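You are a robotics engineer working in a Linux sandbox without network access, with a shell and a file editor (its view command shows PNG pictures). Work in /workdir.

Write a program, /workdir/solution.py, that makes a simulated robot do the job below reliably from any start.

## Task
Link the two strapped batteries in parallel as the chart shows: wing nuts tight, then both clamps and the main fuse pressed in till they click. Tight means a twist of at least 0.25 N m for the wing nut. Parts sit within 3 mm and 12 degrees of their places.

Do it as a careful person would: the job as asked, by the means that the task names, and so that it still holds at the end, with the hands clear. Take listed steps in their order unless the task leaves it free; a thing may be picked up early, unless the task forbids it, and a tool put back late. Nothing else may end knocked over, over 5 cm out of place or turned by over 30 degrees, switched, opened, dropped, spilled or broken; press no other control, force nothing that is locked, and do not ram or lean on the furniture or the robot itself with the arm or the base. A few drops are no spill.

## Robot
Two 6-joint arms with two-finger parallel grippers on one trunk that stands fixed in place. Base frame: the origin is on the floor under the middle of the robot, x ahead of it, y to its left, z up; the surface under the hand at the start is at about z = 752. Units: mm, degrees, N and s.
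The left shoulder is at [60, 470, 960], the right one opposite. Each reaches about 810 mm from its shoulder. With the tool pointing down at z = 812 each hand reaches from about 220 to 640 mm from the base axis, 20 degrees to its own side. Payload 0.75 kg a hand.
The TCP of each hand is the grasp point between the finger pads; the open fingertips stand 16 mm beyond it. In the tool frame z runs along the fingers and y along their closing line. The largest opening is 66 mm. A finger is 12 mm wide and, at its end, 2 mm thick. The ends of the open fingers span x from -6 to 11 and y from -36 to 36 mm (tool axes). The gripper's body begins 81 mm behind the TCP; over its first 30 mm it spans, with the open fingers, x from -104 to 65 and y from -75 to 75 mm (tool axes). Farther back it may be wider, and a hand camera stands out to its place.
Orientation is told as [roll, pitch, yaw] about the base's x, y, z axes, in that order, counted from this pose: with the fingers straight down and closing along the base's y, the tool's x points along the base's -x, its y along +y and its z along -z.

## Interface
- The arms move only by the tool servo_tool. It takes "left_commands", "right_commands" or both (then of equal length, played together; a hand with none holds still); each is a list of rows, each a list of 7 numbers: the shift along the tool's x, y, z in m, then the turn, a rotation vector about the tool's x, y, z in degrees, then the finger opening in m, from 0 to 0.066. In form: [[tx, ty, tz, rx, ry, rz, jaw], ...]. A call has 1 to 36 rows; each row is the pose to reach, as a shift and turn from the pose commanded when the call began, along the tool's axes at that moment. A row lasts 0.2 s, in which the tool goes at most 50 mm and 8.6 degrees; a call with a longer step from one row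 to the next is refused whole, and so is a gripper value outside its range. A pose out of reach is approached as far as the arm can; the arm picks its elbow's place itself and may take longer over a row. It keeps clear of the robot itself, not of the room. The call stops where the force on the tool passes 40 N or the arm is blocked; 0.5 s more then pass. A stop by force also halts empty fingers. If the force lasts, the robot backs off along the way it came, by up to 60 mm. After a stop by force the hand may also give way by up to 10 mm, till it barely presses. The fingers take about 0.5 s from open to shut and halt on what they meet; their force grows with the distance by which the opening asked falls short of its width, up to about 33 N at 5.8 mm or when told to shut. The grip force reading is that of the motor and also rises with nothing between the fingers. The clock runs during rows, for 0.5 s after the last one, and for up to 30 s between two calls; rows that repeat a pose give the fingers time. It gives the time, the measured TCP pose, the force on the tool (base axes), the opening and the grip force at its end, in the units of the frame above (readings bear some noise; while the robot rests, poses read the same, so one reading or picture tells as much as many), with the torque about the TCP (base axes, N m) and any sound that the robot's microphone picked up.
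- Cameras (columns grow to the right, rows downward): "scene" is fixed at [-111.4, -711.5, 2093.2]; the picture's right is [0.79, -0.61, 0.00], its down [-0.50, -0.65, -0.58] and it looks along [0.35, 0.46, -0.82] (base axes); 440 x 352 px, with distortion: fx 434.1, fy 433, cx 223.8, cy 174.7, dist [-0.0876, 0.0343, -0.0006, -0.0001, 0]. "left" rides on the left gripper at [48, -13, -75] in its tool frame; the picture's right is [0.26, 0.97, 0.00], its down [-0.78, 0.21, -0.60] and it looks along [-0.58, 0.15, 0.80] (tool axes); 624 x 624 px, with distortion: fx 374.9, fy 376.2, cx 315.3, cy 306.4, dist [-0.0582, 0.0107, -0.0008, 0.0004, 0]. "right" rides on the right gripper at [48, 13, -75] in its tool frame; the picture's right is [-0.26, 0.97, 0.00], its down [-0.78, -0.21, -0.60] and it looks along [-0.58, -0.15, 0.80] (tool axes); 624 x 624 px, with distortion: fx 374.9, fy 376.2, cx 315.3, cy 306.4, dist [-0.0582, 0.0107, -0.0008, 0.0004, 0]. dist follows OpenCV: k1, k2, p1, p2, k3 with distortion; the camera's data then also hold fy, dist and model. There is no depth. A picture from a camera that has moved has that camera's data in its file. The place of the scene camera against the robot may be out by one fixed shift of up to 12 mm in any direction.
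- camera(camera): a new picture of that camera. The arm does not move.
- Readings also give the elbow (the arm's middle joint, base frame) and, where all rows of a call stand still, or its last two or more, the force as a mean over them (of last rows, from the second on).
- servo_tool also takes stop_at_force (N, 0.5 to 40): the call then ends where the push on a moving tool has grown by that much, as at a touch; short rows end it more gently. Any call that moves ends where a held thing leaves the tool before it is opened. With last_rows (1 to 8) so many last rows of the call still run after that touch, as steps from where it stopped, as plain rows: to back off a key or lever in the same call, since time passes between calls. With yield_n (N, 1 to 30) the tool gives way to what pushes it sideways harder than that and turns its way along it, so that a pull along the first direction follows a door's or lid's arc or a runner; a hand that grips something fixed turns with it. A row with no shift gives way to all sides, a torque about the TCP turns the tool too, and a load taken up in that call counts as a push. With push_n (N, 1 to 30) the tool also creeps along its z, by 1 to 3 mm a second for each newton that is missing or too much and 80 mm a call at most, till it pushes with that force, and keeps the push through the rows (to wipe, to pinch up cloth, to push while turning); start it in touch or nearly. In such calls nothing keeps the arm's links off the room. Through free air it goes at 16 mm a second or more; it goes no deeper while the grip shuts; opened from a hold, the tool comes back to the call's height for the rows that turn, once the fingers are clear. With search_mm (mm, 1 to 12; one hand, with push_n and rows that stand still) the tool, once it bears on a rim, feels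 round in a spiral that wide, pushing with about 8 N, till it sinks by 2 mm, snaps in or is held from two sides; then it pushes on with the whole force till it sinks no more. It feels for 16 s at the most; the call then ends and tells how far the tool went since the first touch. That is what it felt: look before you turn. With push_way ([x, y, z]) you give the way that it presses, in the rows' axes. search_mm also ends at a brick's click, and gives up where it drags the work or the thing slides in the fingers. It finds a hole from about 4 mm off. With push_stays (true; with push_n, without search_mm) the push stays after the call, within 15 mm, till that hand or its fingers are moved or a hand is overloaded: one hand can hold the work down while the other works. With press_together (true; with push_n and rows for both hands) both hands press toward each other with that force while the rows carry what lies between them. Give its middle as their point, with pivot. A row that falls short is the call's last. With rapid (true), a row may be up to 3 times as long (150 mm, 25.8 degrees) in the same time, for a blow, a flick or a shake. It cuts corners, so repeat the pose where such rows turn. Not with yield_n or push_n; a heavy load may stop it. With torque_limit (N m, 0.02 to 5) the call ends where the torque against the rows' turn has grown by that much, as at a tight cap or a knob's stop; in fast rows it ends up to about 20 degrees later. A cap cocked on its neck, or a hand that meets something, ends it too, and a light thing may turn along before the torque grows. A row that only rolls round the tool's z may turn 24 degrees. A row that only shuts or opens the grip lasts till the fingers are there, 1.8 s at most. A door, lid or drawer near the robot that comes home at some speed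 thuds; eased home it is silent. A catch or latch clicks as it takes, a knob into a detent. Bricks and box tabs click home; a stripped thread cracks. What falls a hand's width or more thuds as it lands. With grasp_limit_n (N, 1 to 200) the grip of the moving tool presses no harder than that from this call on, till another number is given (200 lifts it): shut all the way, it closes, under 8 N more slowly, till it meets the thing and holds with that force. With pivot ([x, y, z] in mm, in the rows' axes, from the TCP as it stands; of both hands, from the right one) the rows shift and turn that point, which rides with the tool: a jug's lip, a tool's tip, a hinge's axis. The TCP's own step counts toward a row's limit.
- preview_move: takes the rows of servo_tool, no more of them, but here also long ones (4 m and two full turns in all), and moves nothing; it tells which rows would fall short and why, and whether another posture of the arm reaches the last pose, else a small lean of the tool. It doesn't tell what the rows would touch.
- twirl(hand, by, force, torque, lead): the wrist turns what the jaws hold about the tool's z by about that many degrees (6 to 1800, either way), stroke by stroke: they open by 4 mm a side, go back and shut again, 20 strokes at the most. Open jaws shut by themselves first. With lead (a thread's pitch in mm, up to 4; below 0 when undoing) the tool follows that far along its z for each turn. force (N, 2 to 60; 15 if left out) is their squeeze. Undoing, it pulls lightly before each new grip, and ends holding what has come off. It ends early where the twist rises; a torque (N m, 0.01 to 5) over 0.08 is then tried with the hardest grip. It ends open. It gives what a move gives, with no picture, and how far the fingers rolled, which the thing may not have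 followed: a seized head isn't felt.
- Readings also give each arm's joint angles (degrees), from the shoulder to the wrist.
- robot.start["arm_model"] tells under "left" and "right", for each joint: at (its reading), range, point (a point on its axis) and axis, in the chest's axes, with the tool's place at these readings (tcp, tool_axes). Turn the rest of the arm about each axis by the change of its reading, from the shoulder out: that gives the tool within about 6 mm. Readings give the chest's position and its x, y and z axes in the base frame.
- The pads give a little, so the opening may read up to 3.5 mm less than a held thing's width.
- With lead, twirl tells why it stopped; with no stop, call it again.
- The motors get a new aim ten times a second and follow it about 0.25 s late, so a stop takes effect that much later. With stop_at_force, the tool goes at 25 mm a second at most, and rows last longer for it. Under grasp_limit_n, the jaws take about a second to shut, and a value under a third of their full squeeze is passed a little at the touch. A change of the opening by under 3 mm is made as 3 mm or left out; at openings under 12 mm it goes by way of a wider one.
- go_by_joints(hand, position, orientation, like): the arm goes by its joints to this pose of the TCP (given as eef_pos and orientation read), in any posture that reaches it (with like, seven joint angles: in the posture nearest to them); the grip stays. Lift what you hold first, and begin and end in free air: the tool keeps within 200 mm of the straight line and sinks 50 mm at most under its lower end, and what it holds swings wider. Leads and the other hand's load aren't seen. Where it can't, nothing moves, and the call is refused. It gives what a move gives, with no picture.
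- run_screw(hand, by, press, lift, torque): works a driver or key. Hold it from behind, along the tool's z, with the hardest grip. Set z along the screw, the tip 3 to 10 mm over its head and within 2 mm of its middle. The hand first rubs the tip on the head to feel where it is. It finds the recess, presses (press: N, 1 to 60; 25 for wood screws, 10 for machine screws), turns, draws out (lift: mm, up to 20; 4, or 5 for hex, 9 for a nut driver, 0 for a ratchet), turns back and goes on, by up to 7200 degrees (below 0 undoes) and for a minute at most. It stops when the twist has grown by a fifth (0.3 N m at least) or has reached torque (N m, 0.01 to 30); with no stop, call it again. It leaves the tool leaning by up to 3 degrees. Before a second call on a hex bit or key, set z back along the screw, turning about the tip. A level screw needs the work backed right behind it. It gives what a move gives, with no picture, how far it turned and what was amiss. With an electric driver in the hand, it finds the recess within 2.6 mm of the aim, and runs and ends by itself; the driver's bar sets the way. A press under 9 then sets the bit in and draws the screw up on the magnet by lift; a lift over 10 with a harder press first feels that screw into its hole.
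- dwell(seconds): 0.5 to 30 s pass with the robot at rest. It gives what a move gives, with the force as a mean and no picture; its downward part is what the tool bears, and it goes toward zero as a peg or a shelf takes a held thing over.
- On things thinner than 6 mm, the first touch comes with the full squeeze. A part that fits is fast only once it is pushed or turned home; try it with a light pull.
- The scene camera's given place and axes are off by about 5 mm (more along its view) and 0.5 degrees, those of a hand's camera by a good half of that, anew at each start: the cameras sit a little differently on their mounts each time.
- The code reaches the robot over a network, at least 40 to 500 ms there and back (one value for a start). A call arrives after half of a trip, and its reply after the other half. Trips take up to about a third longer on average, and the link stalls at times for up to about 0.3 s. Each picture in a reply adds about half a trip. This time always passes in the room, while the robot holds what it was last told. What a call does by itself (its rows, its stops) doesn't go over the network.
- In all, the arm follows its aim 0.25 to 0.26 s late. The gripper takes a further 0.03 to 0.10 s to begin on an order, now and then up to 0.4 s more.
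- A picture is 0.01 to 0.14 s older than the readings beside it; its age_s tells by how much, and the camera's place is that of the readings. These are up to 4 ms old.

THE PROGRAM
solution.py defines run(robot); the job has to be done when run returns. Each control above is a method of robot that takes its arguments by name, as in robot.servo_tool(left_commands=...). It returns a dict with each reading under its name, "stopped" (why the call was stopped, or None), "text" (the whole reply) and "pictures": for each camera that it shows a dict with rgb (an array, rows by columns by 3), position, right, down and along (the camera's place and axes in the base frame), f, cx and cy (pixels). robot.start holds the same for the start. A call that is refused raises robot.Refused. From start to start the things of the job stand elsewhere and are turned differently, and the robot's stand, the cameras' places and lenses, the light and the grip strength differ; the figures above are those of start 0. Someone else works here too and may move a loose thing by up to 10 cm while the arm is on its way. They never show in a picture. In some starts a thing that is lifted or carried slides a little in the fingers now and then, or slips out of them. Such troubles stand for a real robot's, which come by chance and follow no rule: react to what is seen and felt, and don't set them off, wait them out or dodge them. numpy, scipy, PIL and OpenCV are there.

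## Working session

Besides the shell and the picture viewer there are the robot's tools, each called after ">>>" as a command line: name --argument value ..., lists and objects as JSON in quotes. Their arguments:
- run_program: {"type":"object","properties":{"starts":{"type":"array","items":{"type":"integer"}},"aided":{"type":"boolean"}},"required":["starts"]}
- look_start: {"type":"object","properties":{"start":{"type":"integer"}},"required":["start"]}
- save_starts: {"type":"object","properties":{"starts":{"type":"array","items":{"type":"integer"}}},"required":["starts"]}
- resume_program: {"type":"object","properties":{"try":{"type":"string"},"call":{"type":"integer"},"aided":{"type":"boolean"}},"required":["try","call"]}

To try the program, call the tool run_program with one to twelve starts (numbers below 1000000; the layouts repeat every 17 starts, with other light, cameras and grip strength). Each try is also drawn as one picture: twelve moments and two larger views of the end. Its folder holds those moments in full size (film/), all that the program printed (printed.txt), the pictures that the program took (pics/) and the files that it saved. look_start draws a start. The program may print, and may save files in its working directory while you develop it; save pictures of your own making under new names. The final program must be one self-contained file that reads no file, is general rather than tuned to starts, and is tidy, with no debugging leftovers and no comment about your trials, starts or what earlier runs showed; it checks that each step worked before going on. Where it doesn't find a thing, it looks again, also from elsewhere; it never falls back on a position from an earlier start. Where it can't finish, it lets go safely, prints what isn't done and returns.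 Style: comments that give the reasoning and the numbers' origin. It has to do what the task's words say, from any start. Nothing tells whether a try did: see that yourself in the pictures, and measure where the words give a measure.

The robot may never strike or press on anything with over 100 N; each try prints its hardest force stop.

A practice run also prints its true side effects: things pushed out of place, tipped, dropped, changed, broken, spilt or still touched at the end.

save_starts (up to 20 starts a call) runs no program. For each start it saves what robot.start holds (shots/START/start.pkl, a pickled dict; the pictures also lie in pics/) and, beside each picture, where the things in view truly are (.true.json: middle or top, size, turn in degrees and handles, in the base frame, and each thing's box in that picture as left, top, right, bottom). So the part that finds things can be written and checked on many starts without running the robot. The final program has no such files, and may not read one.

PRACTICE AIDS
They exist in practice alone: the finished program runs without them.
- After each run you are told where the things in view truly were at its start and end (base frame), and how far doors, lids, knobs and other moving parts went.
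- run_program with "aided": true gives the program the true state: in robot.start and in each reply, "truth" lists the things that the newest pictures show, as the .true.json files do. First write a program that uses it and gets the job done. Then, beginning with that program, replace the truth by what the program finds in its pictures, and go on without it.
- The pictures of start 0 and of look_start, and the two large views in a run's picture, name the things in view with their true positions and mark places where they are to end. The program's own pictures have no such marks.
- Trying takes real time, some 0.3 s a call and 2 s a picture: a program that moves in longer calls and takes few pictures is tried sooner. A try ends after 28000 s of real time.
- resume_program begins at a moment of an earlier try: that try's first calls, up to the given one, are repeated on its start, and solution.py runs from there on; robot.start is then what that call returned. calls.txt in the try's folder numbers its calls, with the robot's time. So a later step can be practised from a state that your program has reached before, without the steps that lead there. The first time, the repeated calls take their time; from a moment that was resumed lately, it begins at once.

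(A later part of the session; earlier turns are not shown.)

```bash
cd /workdir; cat src/p3_models.py src/p4_calib.py
```

```text
# ------------------------------------------------------------------ the things' shapes (mm)
# Sizes were measured from calibrated close-up pictures of the parts.

# The battery pair's frame: between the four studs, level with the washers' tops; the + end is at -x.
STUD_X, POST_X, TERMINAL_Y = 135.0, 75.0, 100.0
STUD_HEIGHT, POST_HEIGHT = 13.0, 17.0
TABLE_BELOW_WASHERS = 182.0


def plus_sign(long, half):
    arm = np.array([(long, -half), (long, half), (half, half)])
    return np.concatenate([arm @ turn(Z * -90 * k)[:2, :2] for k in range(4)])


def battery_shape():
    shape = Shape(4.0)
    plus = plus_sign(13.8, 3.3)
    for y in (TERMINAL_Y, -TERMINAL_Y):
        for end in (1, -1):
            stud, post = np.array([end * STUD_X, y, 0]), np.array([end * POST_X, y, 0])
            shape.rim(stud, Z, 10.72, YELLOW, wall=0, step=2.5)
            shape.cone(stud, stud + Z * 11.8, 4.04, 4.04, UNYELLOW, step=2.5)
            shape.cone(post, post + Z * 16, 7.9, 7.9, HIDDEN).rim(post + Z * 16, Z, 7.9, LIGHT, LIGHT, step=2.5)
        shape.mark(rectangle(-141, -64.5, y - 15.2, y + 15.2, -0.25), RED, [0, 2])
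        shape.mark(rectangle(-149.9, -55.5, y - 6, y + 6, -0.25), RED, [1, 3])
        shape.mark(np.c_[plus + [-STUD_X, y + 55], np.full(12, -1.7)], RED, step=3)
        shape.mark(rectangle(STUD_X - 3.45, STUD_X + 3.45, y + 41.1, y + 68.9, -1.7), LIGHT, step=3)
        shape.mark(rectangle(-12.5, 13.1, y - 70, y + 70, 11), BLUE, [1, 3], step=8)
    return shape


FINGER_TIP_Z = 16.0
FINGER_TIP_X = (0.0, 10.0)


def finger_shape(opening):
    """Both fingers in the tool's frame. Their inner faces lean, so that the tips meet first."""
    shape = Shape()
    far, near = (np.array([x, 0, FINGER_TIP_Z]) for x in FINGER_TIP_X)
    far_root, near_root = far + [-14.7, 4.0, -40], near + [8.0, 18.1, -40]
    wedge = np.array([far, near, far + 2.6 * (far_root - far), near + 1.5 * (near_root - near),
                      near + [9.2, 5.6, -56], far + [-38, 45, -104], near + [9, 45, -104], near + [9, 10, -104]])
    bulge = box((0, near[0] + 12), (6, 42), (-40, -85))
    for mirror in ([1, 1, 1], [1, -1, 1]):
        def put(points):
            return (points + Y * opening / 2) * mirror
        for a, b, out in ((far, near, Z), (far, far_root, -X - Y), (near + 0.3 * Y, near_root, X + Y)):
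            shape.line(put(a + 0.05 * (b - a)), put(b - 0.05 * (b - a)), out * mirror, DARK, step=2.0)
        shape.block(put(wedge), HIDDEN, HIDDEN).block(put(bulge), HIDDEN, HIDDEN)
    return shape


# A ring lug: under the ring's middle, with x toward the cable.
LUG_PLATE, SLEEVE_AXIS, SLEEVE_RADIUS, SLEEVE_X = 1.8, 5.8, 6.45, (24.3, 52.3)


def lug_shape(kind):
    start, end = (np.array([x, 0, SLEEVE_AXIS]) for x in SLEEVE_X)
    shape = Shape(2.0).rim(Z * LUG_PLATE, Z, 10.6, ANY, ANY, arc=(42, 318))
    shape.rim(Z * LUG_PLATE, Z, 4.65, ANY, ANY, wall=-1, step=1.5)
    shape.mark(rectangle(9, 19, -6.8, 6.8, LUG_PLATE), ANY, [0, 2])
    shape.cone(start - 5.3 * X, start, 6.0, 6.0, ANY).cone(start, end, SLEEVE_RADIUS, SLEEVE_RADIUS, kind)
    return shape.rim(start, -X, SLEEVE_RADIUS, kind, kind, step=1.5).rim(end, X, SLEEVE_RADIUS, kind, HIDDEN, step=1.5)


# A wing nut: under its hole, with x along the wings.
HUB_RADIUS, HUB_HEIGHT, WING_TIP, WING_TOP, WING_HALF = 8.5, 11.2, 18.9, 22.9, 1.9


def nut_shape():
    top = Z * HUB_HEIGHT
    shape = Shape(1.5).cone(0 * Z, top, HUB_RADIUS, HUB_RADIUS, ANY).rim(top, Z, HUB_RADIUS, ANY, ANY)
    shape.rim(top, Z, 4.43, DARK, DARK, wall=-1, step=1.0).rim(0 * Z, -Z, HUB_RADIUS, ANY, HIDDEN)
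    wing = ((5.3, HUB_HEIGHT), (12.0, WING_TOP), (WING_TIP, WING_TOP), (18.65, 11.55), (7.0, 1.3))
    for end in (1, -1):
        shape.block([(end * x, y, z) for x, z in wing for y in (-WING_HALF, WING_HALF)], ANY, ANY,
                    keep=lambda points: (points[:, 2] > HUB_HEIGHT + 0.4) | (abs(points[:, 0]) > HUB_RADIUS))
    return shape


# A push-on clamp: under its cap, with x toward the cable.
CAP_RADIUS, CAP_HEIGHT = 15.4, 24.0


def clamp_shape(kind):
    shoulder_z = Z * (CAP_HEIGHT - 2.3)
    shape = Shape(2.5).cone(0 * Z, shoulder_z, CAP_RADIUS, CAP_RADIUS, kind)
    shape.rim(shoulder_z, Z, CAP_RADIUS, kind, HIDDEN).rim(0 * Z, -Z, CAP_RADIUS, kind, HIDDEN)
    shape.cone((12, 0, 8.7), (44, 0, 8.7), 7.05, 7.05, HIDDEN).cone((18, 0, 8.7), (44, 0, 8.7), 7.05, 7.05, kind)
    sign = plus_sign(6.4, 1.53) if kind == RED else rectangle(-6.4, 6.4, -1.53, 1.53, 0)[:, :2]
    return shape.mark(np.c_[sign, np.full(len(sign), CAP_HEIGHT)], LIGHT, step=1.5)


# The fuse: its middle, with x along it.
FUSE_RADIUS, FUSE_HALF, LABEL_HALF = 11.1, 29.0, 17.85


def fuse_shape():
    shape = Shape(2.5).cone(-X * LABEL_HALF, X * LABEL_HALF, 10.6, 10.6, YELLOW)
    for end in (X, -X):
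        shape.cone(end * LABEL_HALF, end * FUSE_HALF, FUSE_RADIUS, FUSE_RADIUS, ANY)
        shape.rim(end * FUSE_HALF, end, FUSE_RADIUS, ANY, ANY).band(end * LABEL_HALF, end, 10.7, YELLOW)
    return shape


# The fuse holder: the middle of its box's top, with y along the fuse and the feed cable toward -x.
HOLDER_HEIGHT, CLIP_FLOOR, CLIP_TOP, CLIP_Y = 22.0, 3.0, 19.5, (18.25, 29.45)


def holder_shape():
    shape = Shape(2.0).block(box((-29.7, 29.7), (-50.1, 50.1), (-HOLDER_HEIGHT - 1, 0)), DARK, HIDDEN, step=5)
    for end in (1, -1):
        ys = end * np.array(CLIP_Y)
        shape.rim((21, end * 42.5, 1.7), Z, 3.9, LIGHT, wall=0, step=1.5)
        for side in (1, -1):
            leaf = ((11.65, 0), (13.7, 0), (14.1, CLIP_TOP), (12.5, CLIP_TOP))
            shape.block([(side * x, y, z) for x, z in leaf for y in ys], RED, HIDDEN,
                        keep=lambda points: (abs(points[:, 0]) > 13) | (points[:, 2] > 10))
        shape.block(box((-7.15, 7.15), (end * 30.6, end * 32.7), (0, 16)), RED, HIDDEN)
        shape.block(box((-11.65, 11.65), ys, (0, CLIP_FLOOR)), HIDDEN, HIDDEN)
    return shape


def circle(radius, height, angles=range(0, 360, 30)):
    return [radius * way(angle) + Z * height for angle in angles]


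# What the search needs to know of a part: its colour, points of it that show this colour, points
# beside it that don't, its pose when it lies on the level z = 0, and the turn that leaves it alike.
# The fingers read its width when they hold it, and open wider by the play to take it.
Part = namedtuple("Part", "name shape colour inside outside rest period width play")

BATTERIES = battery_shape()
BATTERY_BODY = Shape().block(box((-165, 165), (-186, 186), (-TABLE_BELOW_WASHERS, -4)), HIDDEN, HIDDEN)
NUT = Part("wing nut", nut_shape(), DARK, [(0, 0, 10)], circle(23, 5, range(0, 360, 10)), pose(), 180, 37, 11)
FUSE = Part("fuse", fuse_shape(), YELLOW, [(0, 0, 0), (12, 0, 0), (-12, 0, 0)],
            [(26, 0, 4), (-26, 0, 4)], pose(Z * FUSE_RADIUS), 180, 21.5, 14)
HOLDER = Part("fuse holder", holder_shape(), DARK, [(0, 42, 0), (0, -42, 0), (-20, 0, 0)],
              [(0, 68, -HOLDER_HEIGHT), (0, -68, -HOLDER_HEIGHT)], pose(Z * HOLDER_HEIGHT), 180, 0, 0)
LUGS = {kind: Part(name + " lug", lug_shape(kind), kind, [(x, 0, SLEEVE_AXIS) for x in (30, 42, 54, 66)],
                   circle(7.5, LUG_PLATE) + [(14, 0, LUG_PLATE)], pose(Z * 0.6), 360, 11.5, 18)
        for name, kind in (("red", RED), ("black", DARK))}
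CLAMPS = {kind: Part(name + " clamp", clamp_shape(kind), kind, circle(11, 20, range(0, 360, 60)) + [(35, 0, 8.7)],
                     circle(30, 10, range(60, 301, 30)), pose(), 360, 31, 15)
          for name, kind in (("red", RED), ("black", DARK))}


# ------------------------------------------------------------------ calibration
# The motors read each joint with a fixed error (degrees at the wrist), and each hand camera sits a
# few mm off its given place. A Kalman filter learns both, with the batteries' pose, from every
# picture that shows the batteries or the fingers.

ARM_NOISE = spread(0.5, 0.5, 0.5, 0.12, 0.12, 0.12)     # what fixed errors leave unexplained


def camera_pose(picture):
    axes = np.array([picture["right"], picture["down"], picture["along"]]).T
    return pose(picture["position"], Rotation.from_matrix(axes).as_matrix())


class Calibration:
    JOINTS = {"left": slice(0, 6), "right": slice(12, 18)}
    MOUNT = {"left": slice(6, 12), "right": slice(18, 24)}
    BANK = slice(24, 28)                                # x, y, z and yaw of the battery pair

    def __init__(self, mounts):
        self.given_mounts = mounts
        # The task puts the batteries' tray at about z = 752; their washers are 170 mm higher.
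        self.state = np.r_[np.zeros(24), 450.0, 0.0, 922.0, 0.0]
        arm = [0.6, 0.7, 0.9, 2.5, 2.5, 2.5, 2.5, 2.5, 2.5, 0.35, 0.35, 0.35]
        self.covariance = spread(*arm, *arm, 150, 150, 2, 5)

    def true_tool(self, hand, read, joints, state=None):
        errors = (self.state if state is None else state)[self.JOINTS[hand]]
        return forward(hand, joints + errors) @ inv(forward(hand, joints)) @ read

    def read_tool(self, hand, tool, like):
        """What the motors read when the tool truly has this pose."""
        joints = backward(hand, tool, like)
        return forward(hand, joints - self.state[self.JOINTS[hand]]) @ inv(forward(hand, joints)) @ tool

    def mount(self, hand, state=None):
        return nudged(self.given_mounts[hand], (self.state if state is None else state)[self.MOUNT[hand]])

    def bank(self, state=None):
        x, y, z, yaw = (self.state if state is None else state)[self.BANK]
        return upright((x, y, z), yaw)

    def _slope(self, model, state):
        frame = model(state)
        steps = 1e-3 * np.eye(len(state))
        return frame, np.array([change_to(frame, model(state + step)) for step in steps]).T / 1e-3

    def expect(self, model):
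        """The pose that model(state) gives, with its covariance."""
        frame, slope = self._slope(model, self.state)
        return frame, slope @ self.covariance @ slope.T

    def learn(self, model, match, noise):
        """Takes in a measured pose, unless it lies far outside what is known (6 sigma)."""
        weight = match.information @ inv(np.eye(6) + noise @ match.information)
        known, state = inv(self.covariance), self.state
        for _ in range(3):
            frame, slope = self._slope(model, state)
            total = known + slope.T @ weight @ slope
            miss = change_to(frame, match.pose)
            step = np.linalg.solve(total, slope.T @ weight @ miss + known @ (self.state - state))
            state, miss = state + step, miss - slope @ step
        surprise = miss @ weight @ miss + (state - self.state) @ known @ (state - self.state)
        if surprise < 36:
            self.state, self.covariance = state, inv(total)
        return surprise < 36


class View(Picture):
    """A hand camera's picture, placed in the base frame by the calibration."""

    def __init__(self, data, calibration, hand, joints, opening):
        super().__init__(data)
        self.calibration, self.hand = calibration, hand
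        self.read = camera_pose(data) @ inv(calibration.given_mounts[hand])
        self.joints = backward(hand, self.read, joints)
        self.fingers = finger_shape(opening)
        self._place()

    def _camera(self, state=None):
        return (self.calibration.true_tool(self.hand, self.read, self.joints, state)
                @ self.calibration.mount(self.hand, state))

    def _place(self):
        self.tool = self.calibration.true_tool(self.hand, self.read, self.joints)
        self.camera = self._camera()
        self.screens[:1] = [(self.fingers, inv(self.calibration.mount(self.hand)), 1.0)]

    def learn_fingers(self):
        """Measures the camera's seat on the fingers' outline; that needs a light ground behind them."""
        def model(state):
            return inv(self.calibration.mount(self.hand, state))
        guess, covariance = self.calibration.expect(model)
        noise = spread(0.2, 0.2, 0.3, 0.5, 0.5, 0.5)
        screens, self.screens = self.screens, []
        found = self.match(self.fingers, [guess], covariance + noise)
        self.screens = screens
        learnt = found.share > 0.5 and self.calibration.learn(model, found, noise)
        self._place()
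        return learnt

    def _bank_model(self, state):
        return inv(self._camera(state)) @ self.calibration.bank(state)

    def bank_match(self):
        guess, covariance = self.calibration.expect(self._bank_model)
        return self.match(BATTERIES, [guess], covariance + 4 * carried(ARM_NOISE, guess[:3, 3]))

    def learn_bank(self, found=None):
        found = found or self.bank_match()
        learnt = (found.share > 0.65 and found.count > 20 and self.calibration.learn(
            self._bank_model, found, carried(ARM_NOISE, found.pose[:3, 3])))
        self._place()
        return learnt

    def find(self, shape, guesses, covariance, keep=3):
        """Fits a shape near guesses in the base frame; the match's pose is in the base frame too."""
        back = inv(self.camera)
        found = self.match(shape, [back @ guess for guess in guesses], in_axes(covariance, back[:3, :3]), keep)
        return found._replace(pose=self.camera @ found.pose,
                              information=in_axes(found.information, self.camera[:3, :3]))

    def on_level(self, pixels, height):
        """Where the rays through these pixels meet a level plane."""
        rays = self.rays(pixels) @ self.camera[:3, :3].T
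        return self.camera[:3, 3] + rays * (height - self.camera[2, 3]) / np.minimum(rays[:, 2:], -1e-3)

    def mask(self, colour, width=0):
        """The pixels of a colour, judged by hue or against their neighbours, not by the light's strength."""
        r, g, b = cv2.GaussianBlur(self.rgb.astype(np.float32), (0, 0), 1.0).transpose(2, 0, 1)
        if colour == RED:
            return (r > 1.55 * g + 8) & (g - b < 0.25 * (r - b))
        if colour == YELLOW:
            return (g > 1.4 * b + 8) & (r > 0.95 * g) & (r < 1.6 * g)
        window = np.ones((int(width) | 1,) * 2, np.uint8)
        if colour == LIGHT:
            return g > 1.4 * cv2.morphologyEx(g, cv2.MORPH_OPEN, window) + 8
        return g < 0.6 * cv2.morphologyEx(g, cv2.MORPH_CLOSE, window)

    def first_bank_match(self):
        """Finds the batteries anywhere in the picture. A brass washer on a red plate is a + stud of
        either battery; the right choice explains the more edges."""
        red, yellow = self.mask(RED), self.mask(YELLOW)
        count, _, stats, centres = cv2.connectedComponentsWithStats(yellow.astype(np.uint8))
        back, bank = inv(self.camera), self.calibration.bank()
        best = Match(back @ bank, np.zeros((6, 6)), 0.0, 0.0)
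        for (left, top, width, height, area), centre in zip(stats[1:], centres[1:]):
            around = np.s_[max(0, top - 8):top + height + 8, max(0, left - 8):left + width + 8]
            if area < 40 or red[around].mean() < 0.15:
                continue
            washer = self.on_level(centre, bank[2, 3])[0]
            ray = unit(at(back, washer))
            # Before calibration the camera may lean by 4 degrees, which misjudges the washer's distance.
            doubt = spread(1.5, 1.5, 1.5, 3.5, 3.5, 3.5)
            doubt[:3, :3] += 12.0 ** 2 * np.outer(ray, ray)
            for y in (TERMINAL_Y, -TERMINAL_Y):
                guess = back @ shifted(bank, washer - at(bank, (-STUD_X, y, 0)))
                found = self.match(BATTERIES, [guess], carried(doubt, guess[:3, 3] - at(back, washer)), 4)
                found = self.refine(BATTERIES, found.pose, found.pose, spread(9, 9, 9, 3, 3, 3), 6)
                if found.share * found.count > best.share * best.count:
                    best = found
        return best

    def scan(self, part, level, wanted):
        """Fits of a part that lies on a level, anywhere that wanted(points) allows; the best first."""
        back, step = inv(self.camera), 2
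        scale = self.focal[0] / max(self.camera[2, 3] - level, 120)          # px per mm, roughly
        mask = self.mask(part.colour, 75 * scale)
        rows, columns = np.nonzero(mask[::step, ::step])
        if not len(rows):
            return []
        anchor = at(part.rest, part.inside[0])
        seeds = self.on_level(step * np.c_[columns, rows], level + anchor[2])
        seeds = seeds[np.unique(np.rint(seeds / 2.5), axis=0, return_index=True)[1]]
        seeds = seeds[wanted(seeds) & self.shows(at(back, seeds), 10)]

        def coloured(points):
            u, v = np.moveaxis(np.clip(np.rint(self.pixels(at(back, points))), 0, self.size - 1).astype(int), -1, 0)
            return mask[v, u].sum(-1)

        def wrong_colours(frame, shifts):
            return (len(part.inside) - coloured(at(frame, part.inside) + shifts)
                    + coloured(at(frame, part.outside) + shifts))

        # The outline changes little within 100 mm, so each such tile shares one.
        tiles, tries = np.floor(seeds[:, :2] / 100), []
        for tile in np.unique(tiles, axis=0):
            places = seeds[(tiles == tile).all(1)]
            middle = places[norm(places - places.mean(0), axis=1).argmin()]
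            shifts = (places - middle)[:, None]
            for yaw in range(0, part.period, 12):
                frame = upright(middle - turn(Z * yaw) @ anchor, yaw) @ part.rest
                wrong = wrong_colours(frame, shifts)
                likely = np.flatnonzero(wrong < 5)
                _, points, _, normals, kinds = self.outline(part.shape, back @ frame) if len(likely) else [[]] * 5
                if len(points) > 15:
                    some = np.linspace(0, len(points) - 1, 60).astype(int)
                    pixels = self.pixels(at(back, at(frame, points[some]) + shifts[likely]))
                    merits = self.merit(pixels, normals[some], kinds[some], max(1.5, round(scale))) - 0.15 * wrong[likely]
                    tries += [(merits[k], shifted(frame, shifts[likely[k], 0])) for k in np.argsort(-merits)[:6]]
        spots = []                       # the ten likeliest, each with up to four different turns
        for _, frame in sorted(tries, key=lambda one: -one[0]):
            spot = next((spot for spot in spots if norm(frame[:3, 3] - spot[0][:3, 3]) < 14), None)
            if spot is None:
                spots += [[frame]] * (len(spots) < 10)
            elif len(spot) < 4 and all(norm(change_to(frame, other) / [4, 4, 4, 20, 20, 20]) > 1 for other in spot):
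                spot.append(frame)
        fits = [self.find(part.shape, spot, spread(2, 2, 2.5, 2, 2, 7), 1) for spot in spots]
        fits = [fit._replace(share=fit.share - 0.1 * wrong_colours(fit.pose, 0)) for fit in fits if fit.count > 30]
        return sorted(fits, key=lambda fit: -fit.share)
```

```bash
cd /workdir; cat src/p5_motion.py
```

```text
# ------------------------------------------------------------------ moving the arms

class Trouble(Exception):
    """A step didn't work out."""


def read_pose(reply, hand):
    rotation = Rotation.from_euler("xyz", reply[hand + "_orientation"], degrees=True).as_matrix()
    return pose(reply[hand + "_eef_pos"], rotation @ DOWN)


def between(start, end, fraction):
    return nudged(start, fraction * change_to(start, end))


def interpolated(start, end, shift, spin):
    """Poses from after start up to end, in equal steps of at most shift mm and spin degrees."""
    change = change_to(start, end)
    count = int(np.ceil(max(1, norm(change[:3]) / shift, norm(change[3:]) / spin) - 1e-6))
    return [between(start, end, k / count) for k in range(1, count + 1)]


# The joints are springs with dry friction. Each comes to rest short of its command by its dead band
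# and sags under the weight beyond it; both were fitted to the readings of small free moves (degrees).
DEAD_BAND = np.array([0.38, 0.68, 0.34, 0.12, 0.06, 0.3])
SOFTNESS = np.array([6, 1, 1, 6, 6, 20])                # against the second joint's, from the same fit
FINGERTIP = np.array([5.0, 0.0, FINGER_TIP_Z])


def sag(joints):
    q = np.radians(joints)
    upper, lower = _about_y(q[1]), _about_y(q[1] + q[2])
    hand = 0.085 * (lower @ _about_z(q[3]) @ _about_y(q[4]))[:, 2]
    fore = 0.45 * lower[0, 2] + hand[0]
    roll = np.cross(lower[:, 2], hand)[2]
    pitch = np.cross(lower @ _about_z(q[3]) @ Y, hand)[2]
    return np.array([0, -1.65 * (0.002 * (upper @ UPPER_ARM)[0] + fore), -1.6 * fore, 10 * roll, 10 * pitch, 0])


def dead_band(step):
    """After a fast step the arm's swing carries the first joint over more than half of its dead band."""
    return DEAD_BAND * np.r_[1 - 0.3 * min(abs(step[0]), 2), np.ones(5)]


def by_wrist(hand, tool, joints, point, place):
    """The pose that brings a point of the tool to a place with the two shoulder joints at rest.
    They have the widest dead bands, so small or quick moves are best made without them."""
    level = tool[:3, 1]

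    def miss(q):
        moved = forward(hand, np.r_[joints[:2], q])
        return np.r_[at(moved, point) - place, 100 * moved[:3, 0] @ level]
    joints = backward(hand, tool, joints)
    q = joints[2:].copy()
    for _ in range(5):
        now = miss(q)
        slope = np.array([miss(q + step) - now for step in 0.01 * np.eye(4)]).T / 0.01
        q -= np.linalg.solve(slope.T @ slope + 1e-3 * np.eye(4), slope.T @ now)
    return forward(hand, np.r_[joints[:2], q])


# One row: the pose that is wanted (true), the pose that is commanded for it, and the opening.
Row = namedtuple("Row", "aim command jaw")


class Rig:
    """The robot with its latest readings and its calibration."""

    def __init__(self, robot):
        self.robot = robot
        self.reply = robot.start
        self.calibration = Calibration({
            hand: inv(read_pose(robot.start, hand)) @ camera_pose(robot.start["pictures"][hand]) for hand in HANDS})
        self.left, self.right = Arm(self, "left"), Arm(self, "right")

    def call(self, name, **arguments):
        try:
            self.reply = getattr(self.robot, name)(**arguments)
        except self.robot.Refused as refusal:
            raise Trouble(f"the robot refused a move: {refusal}") from refusal
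        return self.reply

    def play(self, paths, free=True, **options):
        """Sends {arm: rows} in calls of up to 36 rows. Gives why it stopped, or None.
        A free move touches nothing, so that its miss tells where the command really is."""
        length = max(len(rows) for rows in paths.values())
        paths = {arm: rows + rows[-1:] * (length - len(rows)) for arm, rows in paths.items()}
        for first in range(0, length, 36):
            parts = {arm: rows[first:first + 36] for arm, rows in paths.items()}
            before = {arm: arm.solve(arm.read) for arm in paths}
            commands = {arm.hand + "_commands": [arm.numbers(row) for row in rows] for arm, rows in parts.items()}
            stopped = self.call("servo_tool", **commands, **options)["stopped"]
            for arm, rows in parts.items():
                arm.aim, arm.commanded, arm.jaw = rows[-1]
                if stopped or f"{arm.hand} hand out of reach" in self.reply["text"]:
                    arm.lose_track()
                elif free:
                    arm.keep_track(before[arm], rows)
            if stopped:
                return stopped
        return None


class Arm:
    """One arm. Poses are true ones (calibrated), apart from read and commanded, which are the motors'."""

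    def __init__(self, rig, hand):
        self.rig, self.hand, self.side = rig, hand, SIDE[hand]
        self.jaw = min(self.opening, 66.0)
        self.lose_track()
        self.commanded[:3, :3] = DOWN           # the arms begin with the fingers told to point straight down

    @property
    def read(self):
        return read_pose(self.rig.reply, self.hand)

    @property
    def joints(self):
        return np.delete(np.array(self.rig.reply[self.hand + "_joint angles"], float), 2)

    @property
    def opening(self):
        return self.rig.reply[self.hand + "_gripper_width"]

    @property
    def force(self):
        return np.array(self.rig.reply[self.hand + "_contact_force"], float)

    @property
    def torque(self):
        return np.array(self.rig.reply[self.hand + "_ft_torque"], float)

    @property
    def tool(self):
        return self.rig.calibration.true_tool(self.hand, self.read, self.joints)

    @property
    def last(self):
        return Row(self.aim, self.commanded, self.jaw)

    def solve(self, tool):
        return backward(self.hand, tool, self.joints)

    def look(self):
        # The soft arm swings on after a move, and a picture is older than the pose that comes with it.
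        self.rig.call("dwell", seconds=0.5)
        picture = self.rig.robot.camera(camera=self.hand)["pictures"][self.hand]
        return View(picture, self.rig.calibration, self.hand, self.joints, self.opening)

    def numbers(self, row):
        step = inv(self.commanded) @ row.command
        return [float(v) for v in (*step[:3, 3] / 1000, *turn_of(step[:3, :3]), np.clip(row.jaw, 0, 66) / 1000)]

    def rest(self, command, like):
        """Where the joints would come to rest under a command, if they had no friction."""
        joints = backward(self.hand, command, like)
        return joints - sag(joints)

    def lose_track(self):
        """Rows count from the commanded pose, which no reading gives; after a stop it has to be guessed."""
        joints = self.solve(self.read)
        self.aim, self.commanded, self.doubt = self.tool, forward(self.hand, joints + sag(joints)), 1.0

    def keep_track(self, joints, rows):
        """Corrects the guess of the commanded pose by how far the joints ended from where they should."""
        for row in rows:
            rest = self.rest(row.command, joints)
            band = dead_band(rest - joints)
            joints = np.clip(joints, rest - band, rest + band)
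        miss = np.clip(joints - backward(self.hand, self.read, joints), -3 * self.doubt, 3 * self.doubt)
        command = backward(self.hand, self.commanded, joints)
        self.commanded = (forward(self.hand, command - self.doubt * miss) @ inv(forward(self.hand, command))
                          @ self.commanded)
        self.doubt = max(0.4, 0.75 * self.doubt)

    def rows(self, targets, jaw=None, speed=36.0, spin=7.5):
        """Rows from the present aim through these poses, of about speed mm and spin degrees each, led by
        the joints' sag and friction."""
        rows, last = [], self.last
        jaw = last.jaw if jaw is None else jaw
        joints = self.solve(self.read)
        lead = np.clip((self.rest(last.command, joints) - joints) / DEAD_BAND, -1, 1)
        for target in targets:
            for aim in interpolated(last.aim, target, speed, spin):
                step = backward(self.hand, self.rig.calibration.read_tool(self.hand, aim, joints), joints) - joints
                # A step of under 0.1 degrees is lost in the scatter of the friction: the lead changes gradually.
                joints, lead = joints + step, np.clip(lead + step / 0.05, -1, 1)
                command = forward(self.hand, joints + sag(joints) + lead * dead_band(step))
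                rows += [Row(aim, part, jaw) for part in interpolated(last.command, command, 49.0, 8.4)]
                last = rows[-1]
        return rows

    def go(self, *targets, jaw=None, speed=36.0, spin=7.5, **options):
        return self.rig.play({self: self.rows(targets, jaw, speed, spin)}, **options)

    def settle(self, target, point=FINGERTIP, tolerance=0.7, tries=3):
        """Corrects what is left of the miss of a point of the tool after a free move to the target."""
        place = at(target, point)
        for _ in range(tries):
            miss = norm(place - at(self.tool, point))
            if miss < tolerance:
                break
            self.go(target if miss > 3.5 else by_wrist(self.hand, self.tool, self.joints, point, place))
        self.aim = shifted(self.tool, place - at(self.tool, point))

    def grip(self, jaw, **options):
        return self.rig.play({self: [self.last._replace(jaw=jaw)]}, free=False, **options)

    def roll(self, base, start, end, jaw, step=23.5, **options):
        """Turns the last joint alone, between two angles that count from a row."""
        spins = [upright(0 * Z, angle) for angle in np.linspace(start, end, int(abs(end - start) / step) + 2)[1:]]
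        rows = [Row(base.aim @ spin, base.command @ spin, jaw) for spin in spins]
        return self.rig.play({self: rows}, free=False, **options)

    def straight_down(self):
        """The way to lead a hand that can't move, so that it presses straight down: the one in which
        the springy joints would give under such a force."""
        joints = self.solve(self.read)
        tips = np.array([forward(self.hand, joints + step)[:3, 3] for step in np.r_[np.eye(6), np.zeros((1, 6))]])
        levers = tips[:6] - tips[6]
        return unit((SOFTNESS * (levers @ -Z)) @ levers)

    def press(self, force, along=-Z, **options):
        """Presses for two seconds and keeps the pressure. Gives whether something was heard to snap in."""
        self.rig.play({self: [self.last] * 10}, free=False, push_n=force,
                      push_way=[float(v) for v in along @ self.commanded[:3, :3]], **options)
        self.lose_track()
        sounds = [line for line in self.rig.reply["text"].splitlines() if "heard" in line]
        return any("snap" in line or "click" in line for line in sounds)

    def ease(self, along=-Z):
        """Takes a pressure off. Till then the command lies centimetres below the hand."""
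        self.press(1, along)
```

```bash
cd /workdir; cat src/p6_job.py src/p7_links.py
```

```text
# ------------------------------------------------------------------ finding and picking

# The corners of the gripper's body (tool frame): the rail, the block opposite the camera, the camera,
# the fingers' roots and the wrist. The points halfway between them stand for its edges.
BODY = np.concatenate([box((-17, 17), (-75, 75), (-75, -98)), box((-105,), (-22, 22), (-98,)),
                       box((-115,), (-22, 22), (-120, -150)), box((55,), (-25, 25), (-73,)),
                       box((65,), (-25, 25), (-83, -110)), box((-28, 28), (-45, 45), (-50,)),
                       box((-35, 35), (-35, 35), (-200,))])
BODY = np.unique((BODY[:, None] + BODY).reshape(-1, 3) / 2, axis=0)

# Boxes to keep the body off (batteries' frame): the table, the batteries, their ridge, the chart, the posts.
OBSTACLES = np.array([[(-900, -900, -400), (900, 900, -TABLE_BELOW_WASHERS)], [(-165, -186, -400), (165, 186, -2)],
                      [(-40, -186, -400), (40, 186, 11)], [(225, -215, -400), (600, 215, 300)]]
                     + [[(x - 8, y - 8, -400), (x + 8, y + 8, POST_HEIGHT)]
                        for x in (POST_X, -POST_X) for y in (TERMINAL_Y, -TERMINAL_Y)], float)

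EASY_STRETCH = 580.0        # beyond it the robot's own solver trails the rows
# A way to hold a part: the tool's pose in the part's frame, and how awkward it is for the arm.
Hold = namedtuple("Hold", "tool strain")


def easiest(holds):
    return min(holds, key=lambda hold: hold.strain)


TRAVEL_HEIGHT = 85.0        # of the TCP over the washers; a link that hangs from it clears the posts


class Bench:
    """The two arms at the table: calibration, searching and picking."""

    def __init__(self, robot):
        self.rig = Rig(robot)
        self.left, self.right = self.rig.left, self.rig.right
        self.obstacles = OBSTACLES
        self.sources = {}                # for a hand that holds something, the tool's pose where it took it

    @property
    def bank(self):
        return self.rig.calibration.bank()

    @property
    def table(self):
        return self.bank[2, 3] - TABLE_BELOW_WASHERS

    def look(self, arm):
        view = arm.look()
        view.screens.append((BATTERY_BODY, inv(view.camera) @ self.bank, 0.0))
        return view

    # -------------------------------------------------------------- getting about

    def within_reach(self, arm, tool):
        """The pose, drawn in toward the shoulder as far as an easy stretch needs."""
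        wrist = at(tool, -Z * WRIST_TO_TCP) - shoulder(arm.hand)
        excess = norm(wrist[:2]) - np.sqrt(EASY_STRETCH ** 2 - wrist[2] ** 2)
        return shifted(tool, -way(heading(wrist)) * max(excess, 0))

    def raised(self, arm, tool):
        return self.within_reach(arm, shifted(tool, Z * max(self.bank[2, 3] + TRAVEL_HEIGHT - tool[2, 3], 0)))

    def gap(self, tool):
        """How far the gripper's body stays from the fixed things."""
        points = at(inv(self.bank) @ tool, BODY)[:, None]
        beyond = np.maximum(self.obstacles[:, 0] - points, points - self.obstacles[:, 1])
        return (norm(np.maximum(beyond, 0), axis=-1) + np.minimum(beyond.max(-1), 0)).min()

    def occupy(self, place, radius, height):
        """Adds a part that now sits at a place on the batteries to the things to keep off."""
        self.obstacles = np.r_[self.obstacles, [place + [(-radius, -radius, 0), (radius, radius, height)]]]

    def rise(self, arm, height):
        """Lifts the hand off the work, and makes sure that it got there before it goes on sideways."""
        target = self.within_reach(arm, shifted(arm.tool, Z * max(height, 0)))
        for _ in range(3):
            self.move(arm, target, speed=12)
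            if arm.tool[2, 3] > target[2, 3] - 6:
                break

    def travel(self, arm, target, jaw=None, speed=36.0):
        """Goes straight to a pose if the way is open, else up, across and down."""
        way_there = interpolated(arm.aim, target, 15, 8)
        tips = at(inv(self.bank), [at(tool, FINGERTIP) for tool in way_there])
        low = (abs(tips[:, :2]) < OBSTACLES[1, 1, :2] + 40).all(1) & (tips[:, 2] < TRAVEL_HEIGHT - 25)
        if low.any() or min(self.gap(tool) for tool in way_there) < 15:
            self.move(arm, self.raised(arm, arm.aim), self.raised(arm, target), target, jaw=jaw, speed=speed)
        else:
            self.move(arm, target, jaw=jaw, speed=speed)

    def move(self, arm, *targets, **options):
        stopped = arm.go(*targets, **options)
        if stopped:
            raise Trouble(f"the {arm.hand} arm was stopped: {stopped}")

    def park_pose(self, arm):
        return aimed(np.array([330, 430 * arm.side, 1070.0]))

    def park(self, arm):
        self.travel(arm, self.park_pose(arm))

    def strain(self, arm, tool):
        """How awkward a pose is: 1 is about the most that still works well."""
        joints = backward(arm.hand, tool)
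        roll = wrap(joints[3] + joints[5]) - joints[3]          # as the last joint gets there from the middle
        # A wrist that is nearly straight rolls wildly for a small turn.
        excess = np.array([(stretch(arm.hand, tool) - 555) / 35, (35 - joints[4]) / 20, (joints[4] - 105) / 15,
                           (abs(roll) - 135) / 30, (25 - self.gap(tool)) / 20, (joints[2] - 145) / 25])
        return (np.maximum(excess, 0) ** 4).sum()

    # -------------------------------------------------------------- calibration

    def calibrate(self):
        arms = self.left, self.right
        self.rig.play({arm: arm.rows([self.park_pose(arm)], jaw=66) for arm in arms})
        for arm in arms:
            for shift in (0 * X, 90 * X, 90 * Y * arm.side, 160 * X - 80 * Z):
                self.move(arm, shifted(self.park_pose(arm), shift))
                if arm.look().learn_fingers():
                    break
        for arm in arms:
            self.first_sight(arm)
            side, learnt = arm.side, 0
            # Widely different turns of the hand tell the joints' errors apart.
            for place, yaw, tilt, lean in (((-150, 110, 130), -70, 0, 0), ((-170, 90, 90), 50, 15, 0),
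                                           ((0, 130, 90), -10, 27, -14), ((-160, 100, 70), -15, 5, 0)):
                tool = aimed(at(self.bank, np.array(place) * [1, side, 1]), yaw * side, tilt, lean * side)
                self.move(arm, self.within_reach(arm, tool))
                view = arm.look()
                learnt += view.learn_bank(view.bank_match()) or view.learn_bank(view.first_bank_match())
            note("calibrated", arm.hand, learnt, self.rig.calibration.state[Calibration.JOINTS[arm.hand]], self.rig.calibration.state[Calibration.MOUNT[arm.hand]], self.bank[:3, 3])
            if learnt < 2:
                raise Trouble(f"the {arm.hand} camera could not be calibrated")
            self.move(arm, self.park_pose(arm))

    def first_sight(self, arm):
        """Looks for the batteries from places along the table's front."""
        for shift in (70, 0, 140, -50):
            self.move(arm, self.within_reach(arm, aimed(np.array([285, self.bank[1, 3] + shift * arm.side, 1115]),
                                                        -20 * arm.side, 12)))
            view = arm.look()
            found = view.first_bank_match()
            note("first", found.share, found.count)
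            if found.count > 200 and view.learn_bank(found):
                return
        raise Trouble("the batteries were not found")

    # -------------------------------------------------------------- searching

    def on_table(self, arm, points):
        """Which points lie on this arm's part of the table, off the batteries and not behind them."""
        x, y, _ = at(inv(self.bank), points).T
        return (((y * arm.side > np.where(x > 200, 260, 186)) | (x < -165) & (y * arm.side > -60))
                & (norm(points[:, :2] - shoulder(arm.hand)[:2], axis=1) < 760) & (points[:, 0] > 150))

    def viewpoints(self, arm):
        """The open fingers hide two wedges of each picture, so the places overlap."""
        middle = (self.bank[1, 3] + (186 + 660) * arm.side) / 2
        for x, aside, z, tilt in ((340, -50, 1040, -15), (400, -130, 1030, -15), (340, 40, 1040, -15),
                                  (520, -20, 1000, 0), (520, -110, 1000, 0), (270, -130, 1030, -20)):
            yield self.within_reach(arm, aimed(np.array([x, middle + aside * arm.side, z]), 0, tilt))

    def sightings(self, arm, part, choose):
        """Poses at which the part seems to lie on the table, looking from one place after another.
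        Those that are easy to take come first, the awkward ones only in a second round."""
        for most in (2.5, 20):
            for viewpoint in self.viewpoints(arm):
                self.travel(arm, viewpoint, jaw=66)
                fits = self.look(arm).scan(part, self.table + 8 * (part is FUSE), lambda points: self.on_table(arm, points))
                note("scan", part.name, [(round(fit.share, 2), fit.pose[:2, 3].round()) for fit in fits[:4]])
                rated = [(choose(levelled(fit.pose)).strain - 4 * fit.share, fit) for fit in fits if fit.share > 0.42]
                for rating, fit in sorted(rated, key=lambda one: one[0]):
                    if rating + 4 * fit.share < most:
                        yield levelled(fit.pose)

    def find_again(self, arm, part, found):
        """The part's pose from close by. It may have been moved by 100 mm since it was seen."""
        view = self.look(arm)
        anchor = at(found, part.inside[0])
        for radius in (15, 130):
            fits = view.scan(part, found[2, 3] - part.rest[2, 3], lambda points: norm(points - anchor, axis=1) < radius)
            note("again", part.name, radius, [(round(fit.share, 2), change_to(found, fit.pose).round(1)) for fit in fits[:2]])
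            for fit in fits:
                turned = wrap(heading(fit.pose[:3, 0]) - heading(found[:3, 0]), part.period)
                if fit.share > 0.45 and abs(turned) <= 90:
                    return upright(fit.pose[:3, 3], heading(found[:3, 0]) + turned)
        return None

    def take(self, arm, part, found, hold):
        """Comes down on a part, shuts the fingers and lifts it. Gives its pose in the tool, or None."""
        self.move(arm, self.within_reach(arm, shifted(found @ hold, Z * 22)), speed=15)
        fit = self.look(arm).find(part.shape, [found], spread(1.5, 1.5, 1.5, 0.7, 0.7, 2.5))
        note("take", fit.share, fit.count, change_to(found, fit.pose))
        if fit.share < 0.4:
            return None
        grasp = fit.pose @ hold
        self.move(arm, shifted(grasp, Z * 12), grasp, speed=7)
        arm.settle(grasp, tolerance=1.2)
        held = inv(arm.tool) @ fit.pose
        note("at grasp", change_to(grasp, arm.tool), arm.joints, arm.force)
        if norm(change_to(grasp, arm.tool)) < 7:
            arm.grip(0)
            self.sources[arm] = grasp
            if abs(arm.opening - part.width) < 3.5 and not arm.go(shifted(arm.aim, Z * 24), speed=8):
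                held = self.in_hand(arm, part, self.look(arm), held)
                if held is not None:
                    return held
        note("not taken", arm.opening)
        self.put_back(arm)
        return None

    def in_hand(self, arm, part, view, held, doubt=1.5):
        """Measures a held part's pose in the tool anew; it may have slid. None if it isn't there."""
        for size in (doubt, 3 * doubt):
            covariance = in_axes(spread(*size * np.array([1, 1, 1, 1.5, 3, 1.5])), view.tool[:3, :3])
            fit = view.find(part.shape, [view.tool @ held], covariance)
            note("held", round(fit.share, 2), int(fit.count), change_to(held, inv(view.tool) @ fit.pose), arm.opening)
            if fit.share > 0.5 and arm.opening > 5:
                view.screens.append((part.shape, inv(view.camera) @ fit.pose, 1.0))
                return inv(view.tool) @ fit.pose
        return None

    def still_held(self, arm, part, view, held):
        held = self.in_hand(arm, part, view, held)
        if held is None:
            raise Trouble(f"the {part.name} slipped out")
        return held

    def pick(self, arm, part, found, choose):
        """Picks up a part from about where it was seen, with the hold that choose(pose) gives.
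        Gives its pose in the tool, or None."""
        for _ in range(4):
            hold = choose(found).tool
            self.travel(arm, self.within_reach(arm, shifted(found @ hold, Z * 60)), part.width + part.play)
            before, found = found, self.find_again(arm, part, found)
            if found is None or choose(found).strain > 20:
                break
            held = self.take(arm, part, found, hold) if norm(change_to(before, found)) < 20 else None
            if held is not None:
                return held
        return None

    def fetch(self, arm, part, choose):
        for found in self.sightings(arm, part, choose):
            held = self.pick(arm, part, found, choose)
            if held is not None:
                return held
        raise Trouble(f"the {part.name} was not picked up")

    def let_go(self, arm, extra=14.0, height=45.0):
        """Opens the fingers and rises."""
        arm.grip(min(arm.opening + extra, 66))
        self.sources.pop(arm, None)
        self.rise(arm, height)

    def put_back(self, arm):
        """Lays what a hand still holds where it was taken from, and frees the hand."""
        if arm in self.sources and arm.opening > 5:
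            source = self.sources[arm]
            if norm(change_to(arm.tool, source)) > 40:
                self.rise(arm, 25)
                self.travel(arm, self.within_reach(arm, shifted(source, Z * 25)), speed=20)
            arm.go(shifted(source, Z), speed=8, free=False)
        self.let_go(arm)

    def lower_onto(self, arm, part, held, goal, locate, rim, rest):
        """Lowers a held part onto its seat, which locate(view) measures. It meets a rim this high over the
        seat if it is a little off, and comes to rest this high if not. Gives the part's pose in the tool,
        the seat's pose, and whether it snapped in."""
        def tool(height):
            return shifted(goal, Z * height) @ inv(held)
        self.move(arm, self.within_reach(arm, tool(rim + 11)), speed=12)
        view = self.look(arm)
        held, goal = self.still_held(arm, part, view, held), locate(view)
        for _ in range(3):
            self.move(arm, tool(rim + 4), speed=6)
            arm.settle(tool(rim + 4), held[:3, 3])
            for options in ({}, {"search_mm": 5}):
                snapped = arm.press(8, **options)
                view = self.look(arm)
                held = self.still_held(arm, part, view, held)
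                off = at(view.tool, held[:3, 3]) - goal[:3, 3]
                note("lowered", part.name, options, off, turn_of((view.tool @ held @ inv(goal))[:3, :3]), arm.force)
                if snapped or norm(off[:2]) < 3 and off[2] < rest:
                    return held, goal, snapped
            arm.ease()
            self.move(arm, tool(rim + 8), speed=8)
            view = self.look(arm)
            held, goal = self.still_held(arm, part, view, held), locate(view)
        raise Trouble(f"the {part.name} would not go onto its seat")

    def near(self, view, point):
        """The batteries' pose as it shows about a point of them. Measured in the same picture as a held
        part, it is free of what the calibration leaves over."""
        bank = self.bank
        fit = view.find(BATTERIES, [bank], carried(spread(1.2, 1.2, 1.2, 0.3, 0.3, 0.4), bank[:3, 3] - at(bank, point)))
        note("near", round(fit.share, 2), int(fit.count), at(fit.pose, point) - at(bank, point))
        return fit.pose if fit.share > 0.5 and fit.count > 12 else bank


# ------------------------------------------------------------------ the links
# A link is stiff: its rings lie as far apart as the studs, and each lug points 28 degrees off the line
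# between them. No arm reaches both batteries' far studs, so each arm fits the ring on its own side.

LUG_SPLAY = 28.0
LINK_SWING = -8.6           # the free ring comes down 30 mm beside its stud, short of the post
LUG_GRIP = np.array([25.0, 0.0, SLEEVE_AXIS])           # close to the ring, which then levers little
PAD = np.array([4.0, 0.0, 12.0])


def stud(arm, end):
    """A stud on this arm's side, in the batteries' frame; end is -1 for + (near) and 1 for - (far)."""
    return np.array([end * STUD_X, arm.side * TERMINAL_Y, 0.0])


class Links(Bench):
    def ring_tip(self, arm, goal, hold):
        """How far to tip a ring over its stud, with the strain then. A tipped hand reaches farther, and
        the hole still passes the stud up to 20 degrees."""
        def strain(tip):
            return self.strain(arm, shifted(goal, Z * 14) @ pose(rotation=turn(-Y * tip)) @ hold) + (tip / 15) ** 2
        return min((strain(tip), tip) for tip in (0, 5, 10, 15))

    def lug_hold(self, arm, found, goal):
        """The hold on a lug that suits both where it lies and where it goes."""
        def hold(tilt, lean):
            # The pad's lower corner stays just over the ground; the more tilt, the higher the pad's middle.
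            tool = aimed(LUG_GRIP, 0, tilt, lean, PAD)
            tool = shifted(tool, Z * (0.3 - at(tool, box(FINGER_TIP_X, (-9, 9), (FINGER_TIP_Z,)))[:, 2].min()))
            return Hold(tool, self.strain(arm, found @ tool) + self.ring_tip(arm, goal, tool)[0]
                        + (lean / 15) ** 2 + (tilt / 100) ** 2)
        if angle_between(found[:3, 0], goal[:3, 0]) > 85:       # the link's other end
            return Hold(None, np.inf)
        return easiest(hold(tilt, lean) for tilt in range(3, 53, 4) for lean in (0, -5, 5, -10, 10))

    def ring_goal(self, arm, end, swing):
        """A lug on this arm's stud, with the link turned about that stud by an angle."""
        splay = LUG_SPLAY * arm.side * end
        return upright(at(self.bank, stud(arm, end)), heading(-self.bank[:3, 1] * arm.side) + splay + swing)

    def first_ring(self, arm, colour, end):
        lug, goal = LUGS[colour], self.ring_goal(arm, end, LINK_SWING)
        held = self.fetch(arm, lug, lambda found: self.lug_hold(arm, found, goal))
        self.travel(arm, self.within_reach(arm, shifted(goal, Z * 60) @ inv(held)), speed=25)
        self.thread_ring(arm, lug, held, goal, stud(arm, end))
        self.park(arm)

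    def second_ring(self, arm, colour, end):
        """Lifts the free end, which lies on a circle round the first stud, onto the second one."""
        lug, goal = LUGS[colour], self.ring_goal(arm, end, 0)
        pivot = at(self.bank, stud(arm, end) * [1, -1, 1])
        found = turned_about(goal, pivot, Z * LINK_SWING)
        for height, swings in ((45, range(-6, 7, 2)), (35, range(-4, 5, 2)), (70, range(-20, 21, 2))):
            hold = self.lug_hold(arm, found, goal).tool
            self.travel(arm, self.within_reach(arm, shifted(found @ hold, Z * height)), lug.width + lug.play)
            guesses = [turned_about(found, pivot, Z * swing) for swing in swings]
            fit = self.look(arm).find(lug.shape, guesses, spread(3, 3, 2, 3, 3, 4), 2)
            note("second", fit.share, fit.count, change_to(found, fit.pose))
            if fit.share > 0.45:
                found = levelled(fit.pose)
                held = self.take(arm, lug, found, self.lug_hold(arm, found, goal).tool)
                if held is not None:
                    self.thread_ring(arm, lug, held, goal, stud(arm, end))
                    return self.park(arm)
        raise Trouble(f"the free {lug.name} was not picked up")

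    def thread_ring(self, arm, lug, held, goal, place):
        """Lowers a held ring over a stud. The hole has 0.6 mm of play, about what the arm can aim for, so
        the ring is rubbed round on the stud's top under a light press until the camera sees it sink."""
        def tool(height, aside=0 * Z):
            return pose(target + Z * height + aside, goal[:3, :3] @ turn(-Y * tip)) @ inv(held)
        target, tip = goal[:3, 3], self.ring_tip(arm, goal, inv(held))[1]
        self.move(arm, self.within_reach(arm, tool(STUD_HEIGHT + 9)), speed=12)
        for attempt in range(8):
            view = self.look(arm)
            held = self.still_held(arm, lug, view, held)
            target = at(self.near(view, place), place)
            off = at(view.tool @ held, 0 * Z) - target
            note("ring", off, turn_of(view.tool[:3, :3] @ held[:3, :3] @ goal[:3, :3].T), arm.joints, stretch(arm.hand, arm.tool))
            if off[2] < STUD_HEIGHT - 2 and norm(off[:2]) < 2.5:
                break
            self.move(arm, tool(STUD_HEIGHT + 4), speed=6)
            arm.settle(tool(STUD_HEIGHT + 4), held[:3, 3])
            low = STUD_HEIGHT - 4.5 - min(attempt, 4)
            rubs = [tool(low, way(angle) * (1.5 + 0.3 * attempt)) for angle in range(0, 361, 60)]
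            arm.go(tool(low + 1), *rubs, tool(low - 1), speed=4, free=False)
        else:
            raise Trouble(f"the {lug.name} would not go over its stud")
        arm.go(tool(1.0 + 0.45 * tip), speed=5, free=False)
        self.let_go(arm, height=30)
        fit = self.look(arm).find(lug.shape, [pose(target + Z * height, goal[:3, :3]) for height in (0, 4)],
                                  spread(1.5, 1.5, 2, 4, 4, 4))
        note("ring left", fit.share, fit.count, fit.pose[:3, 3] - target)
        if fit.share < 0.4 or norm((fit.pose[:3, 3] - target) / [4, 4, 8]) > 1:
            raise Trouble(f"the {lug.name} did not stay on its stud")
```

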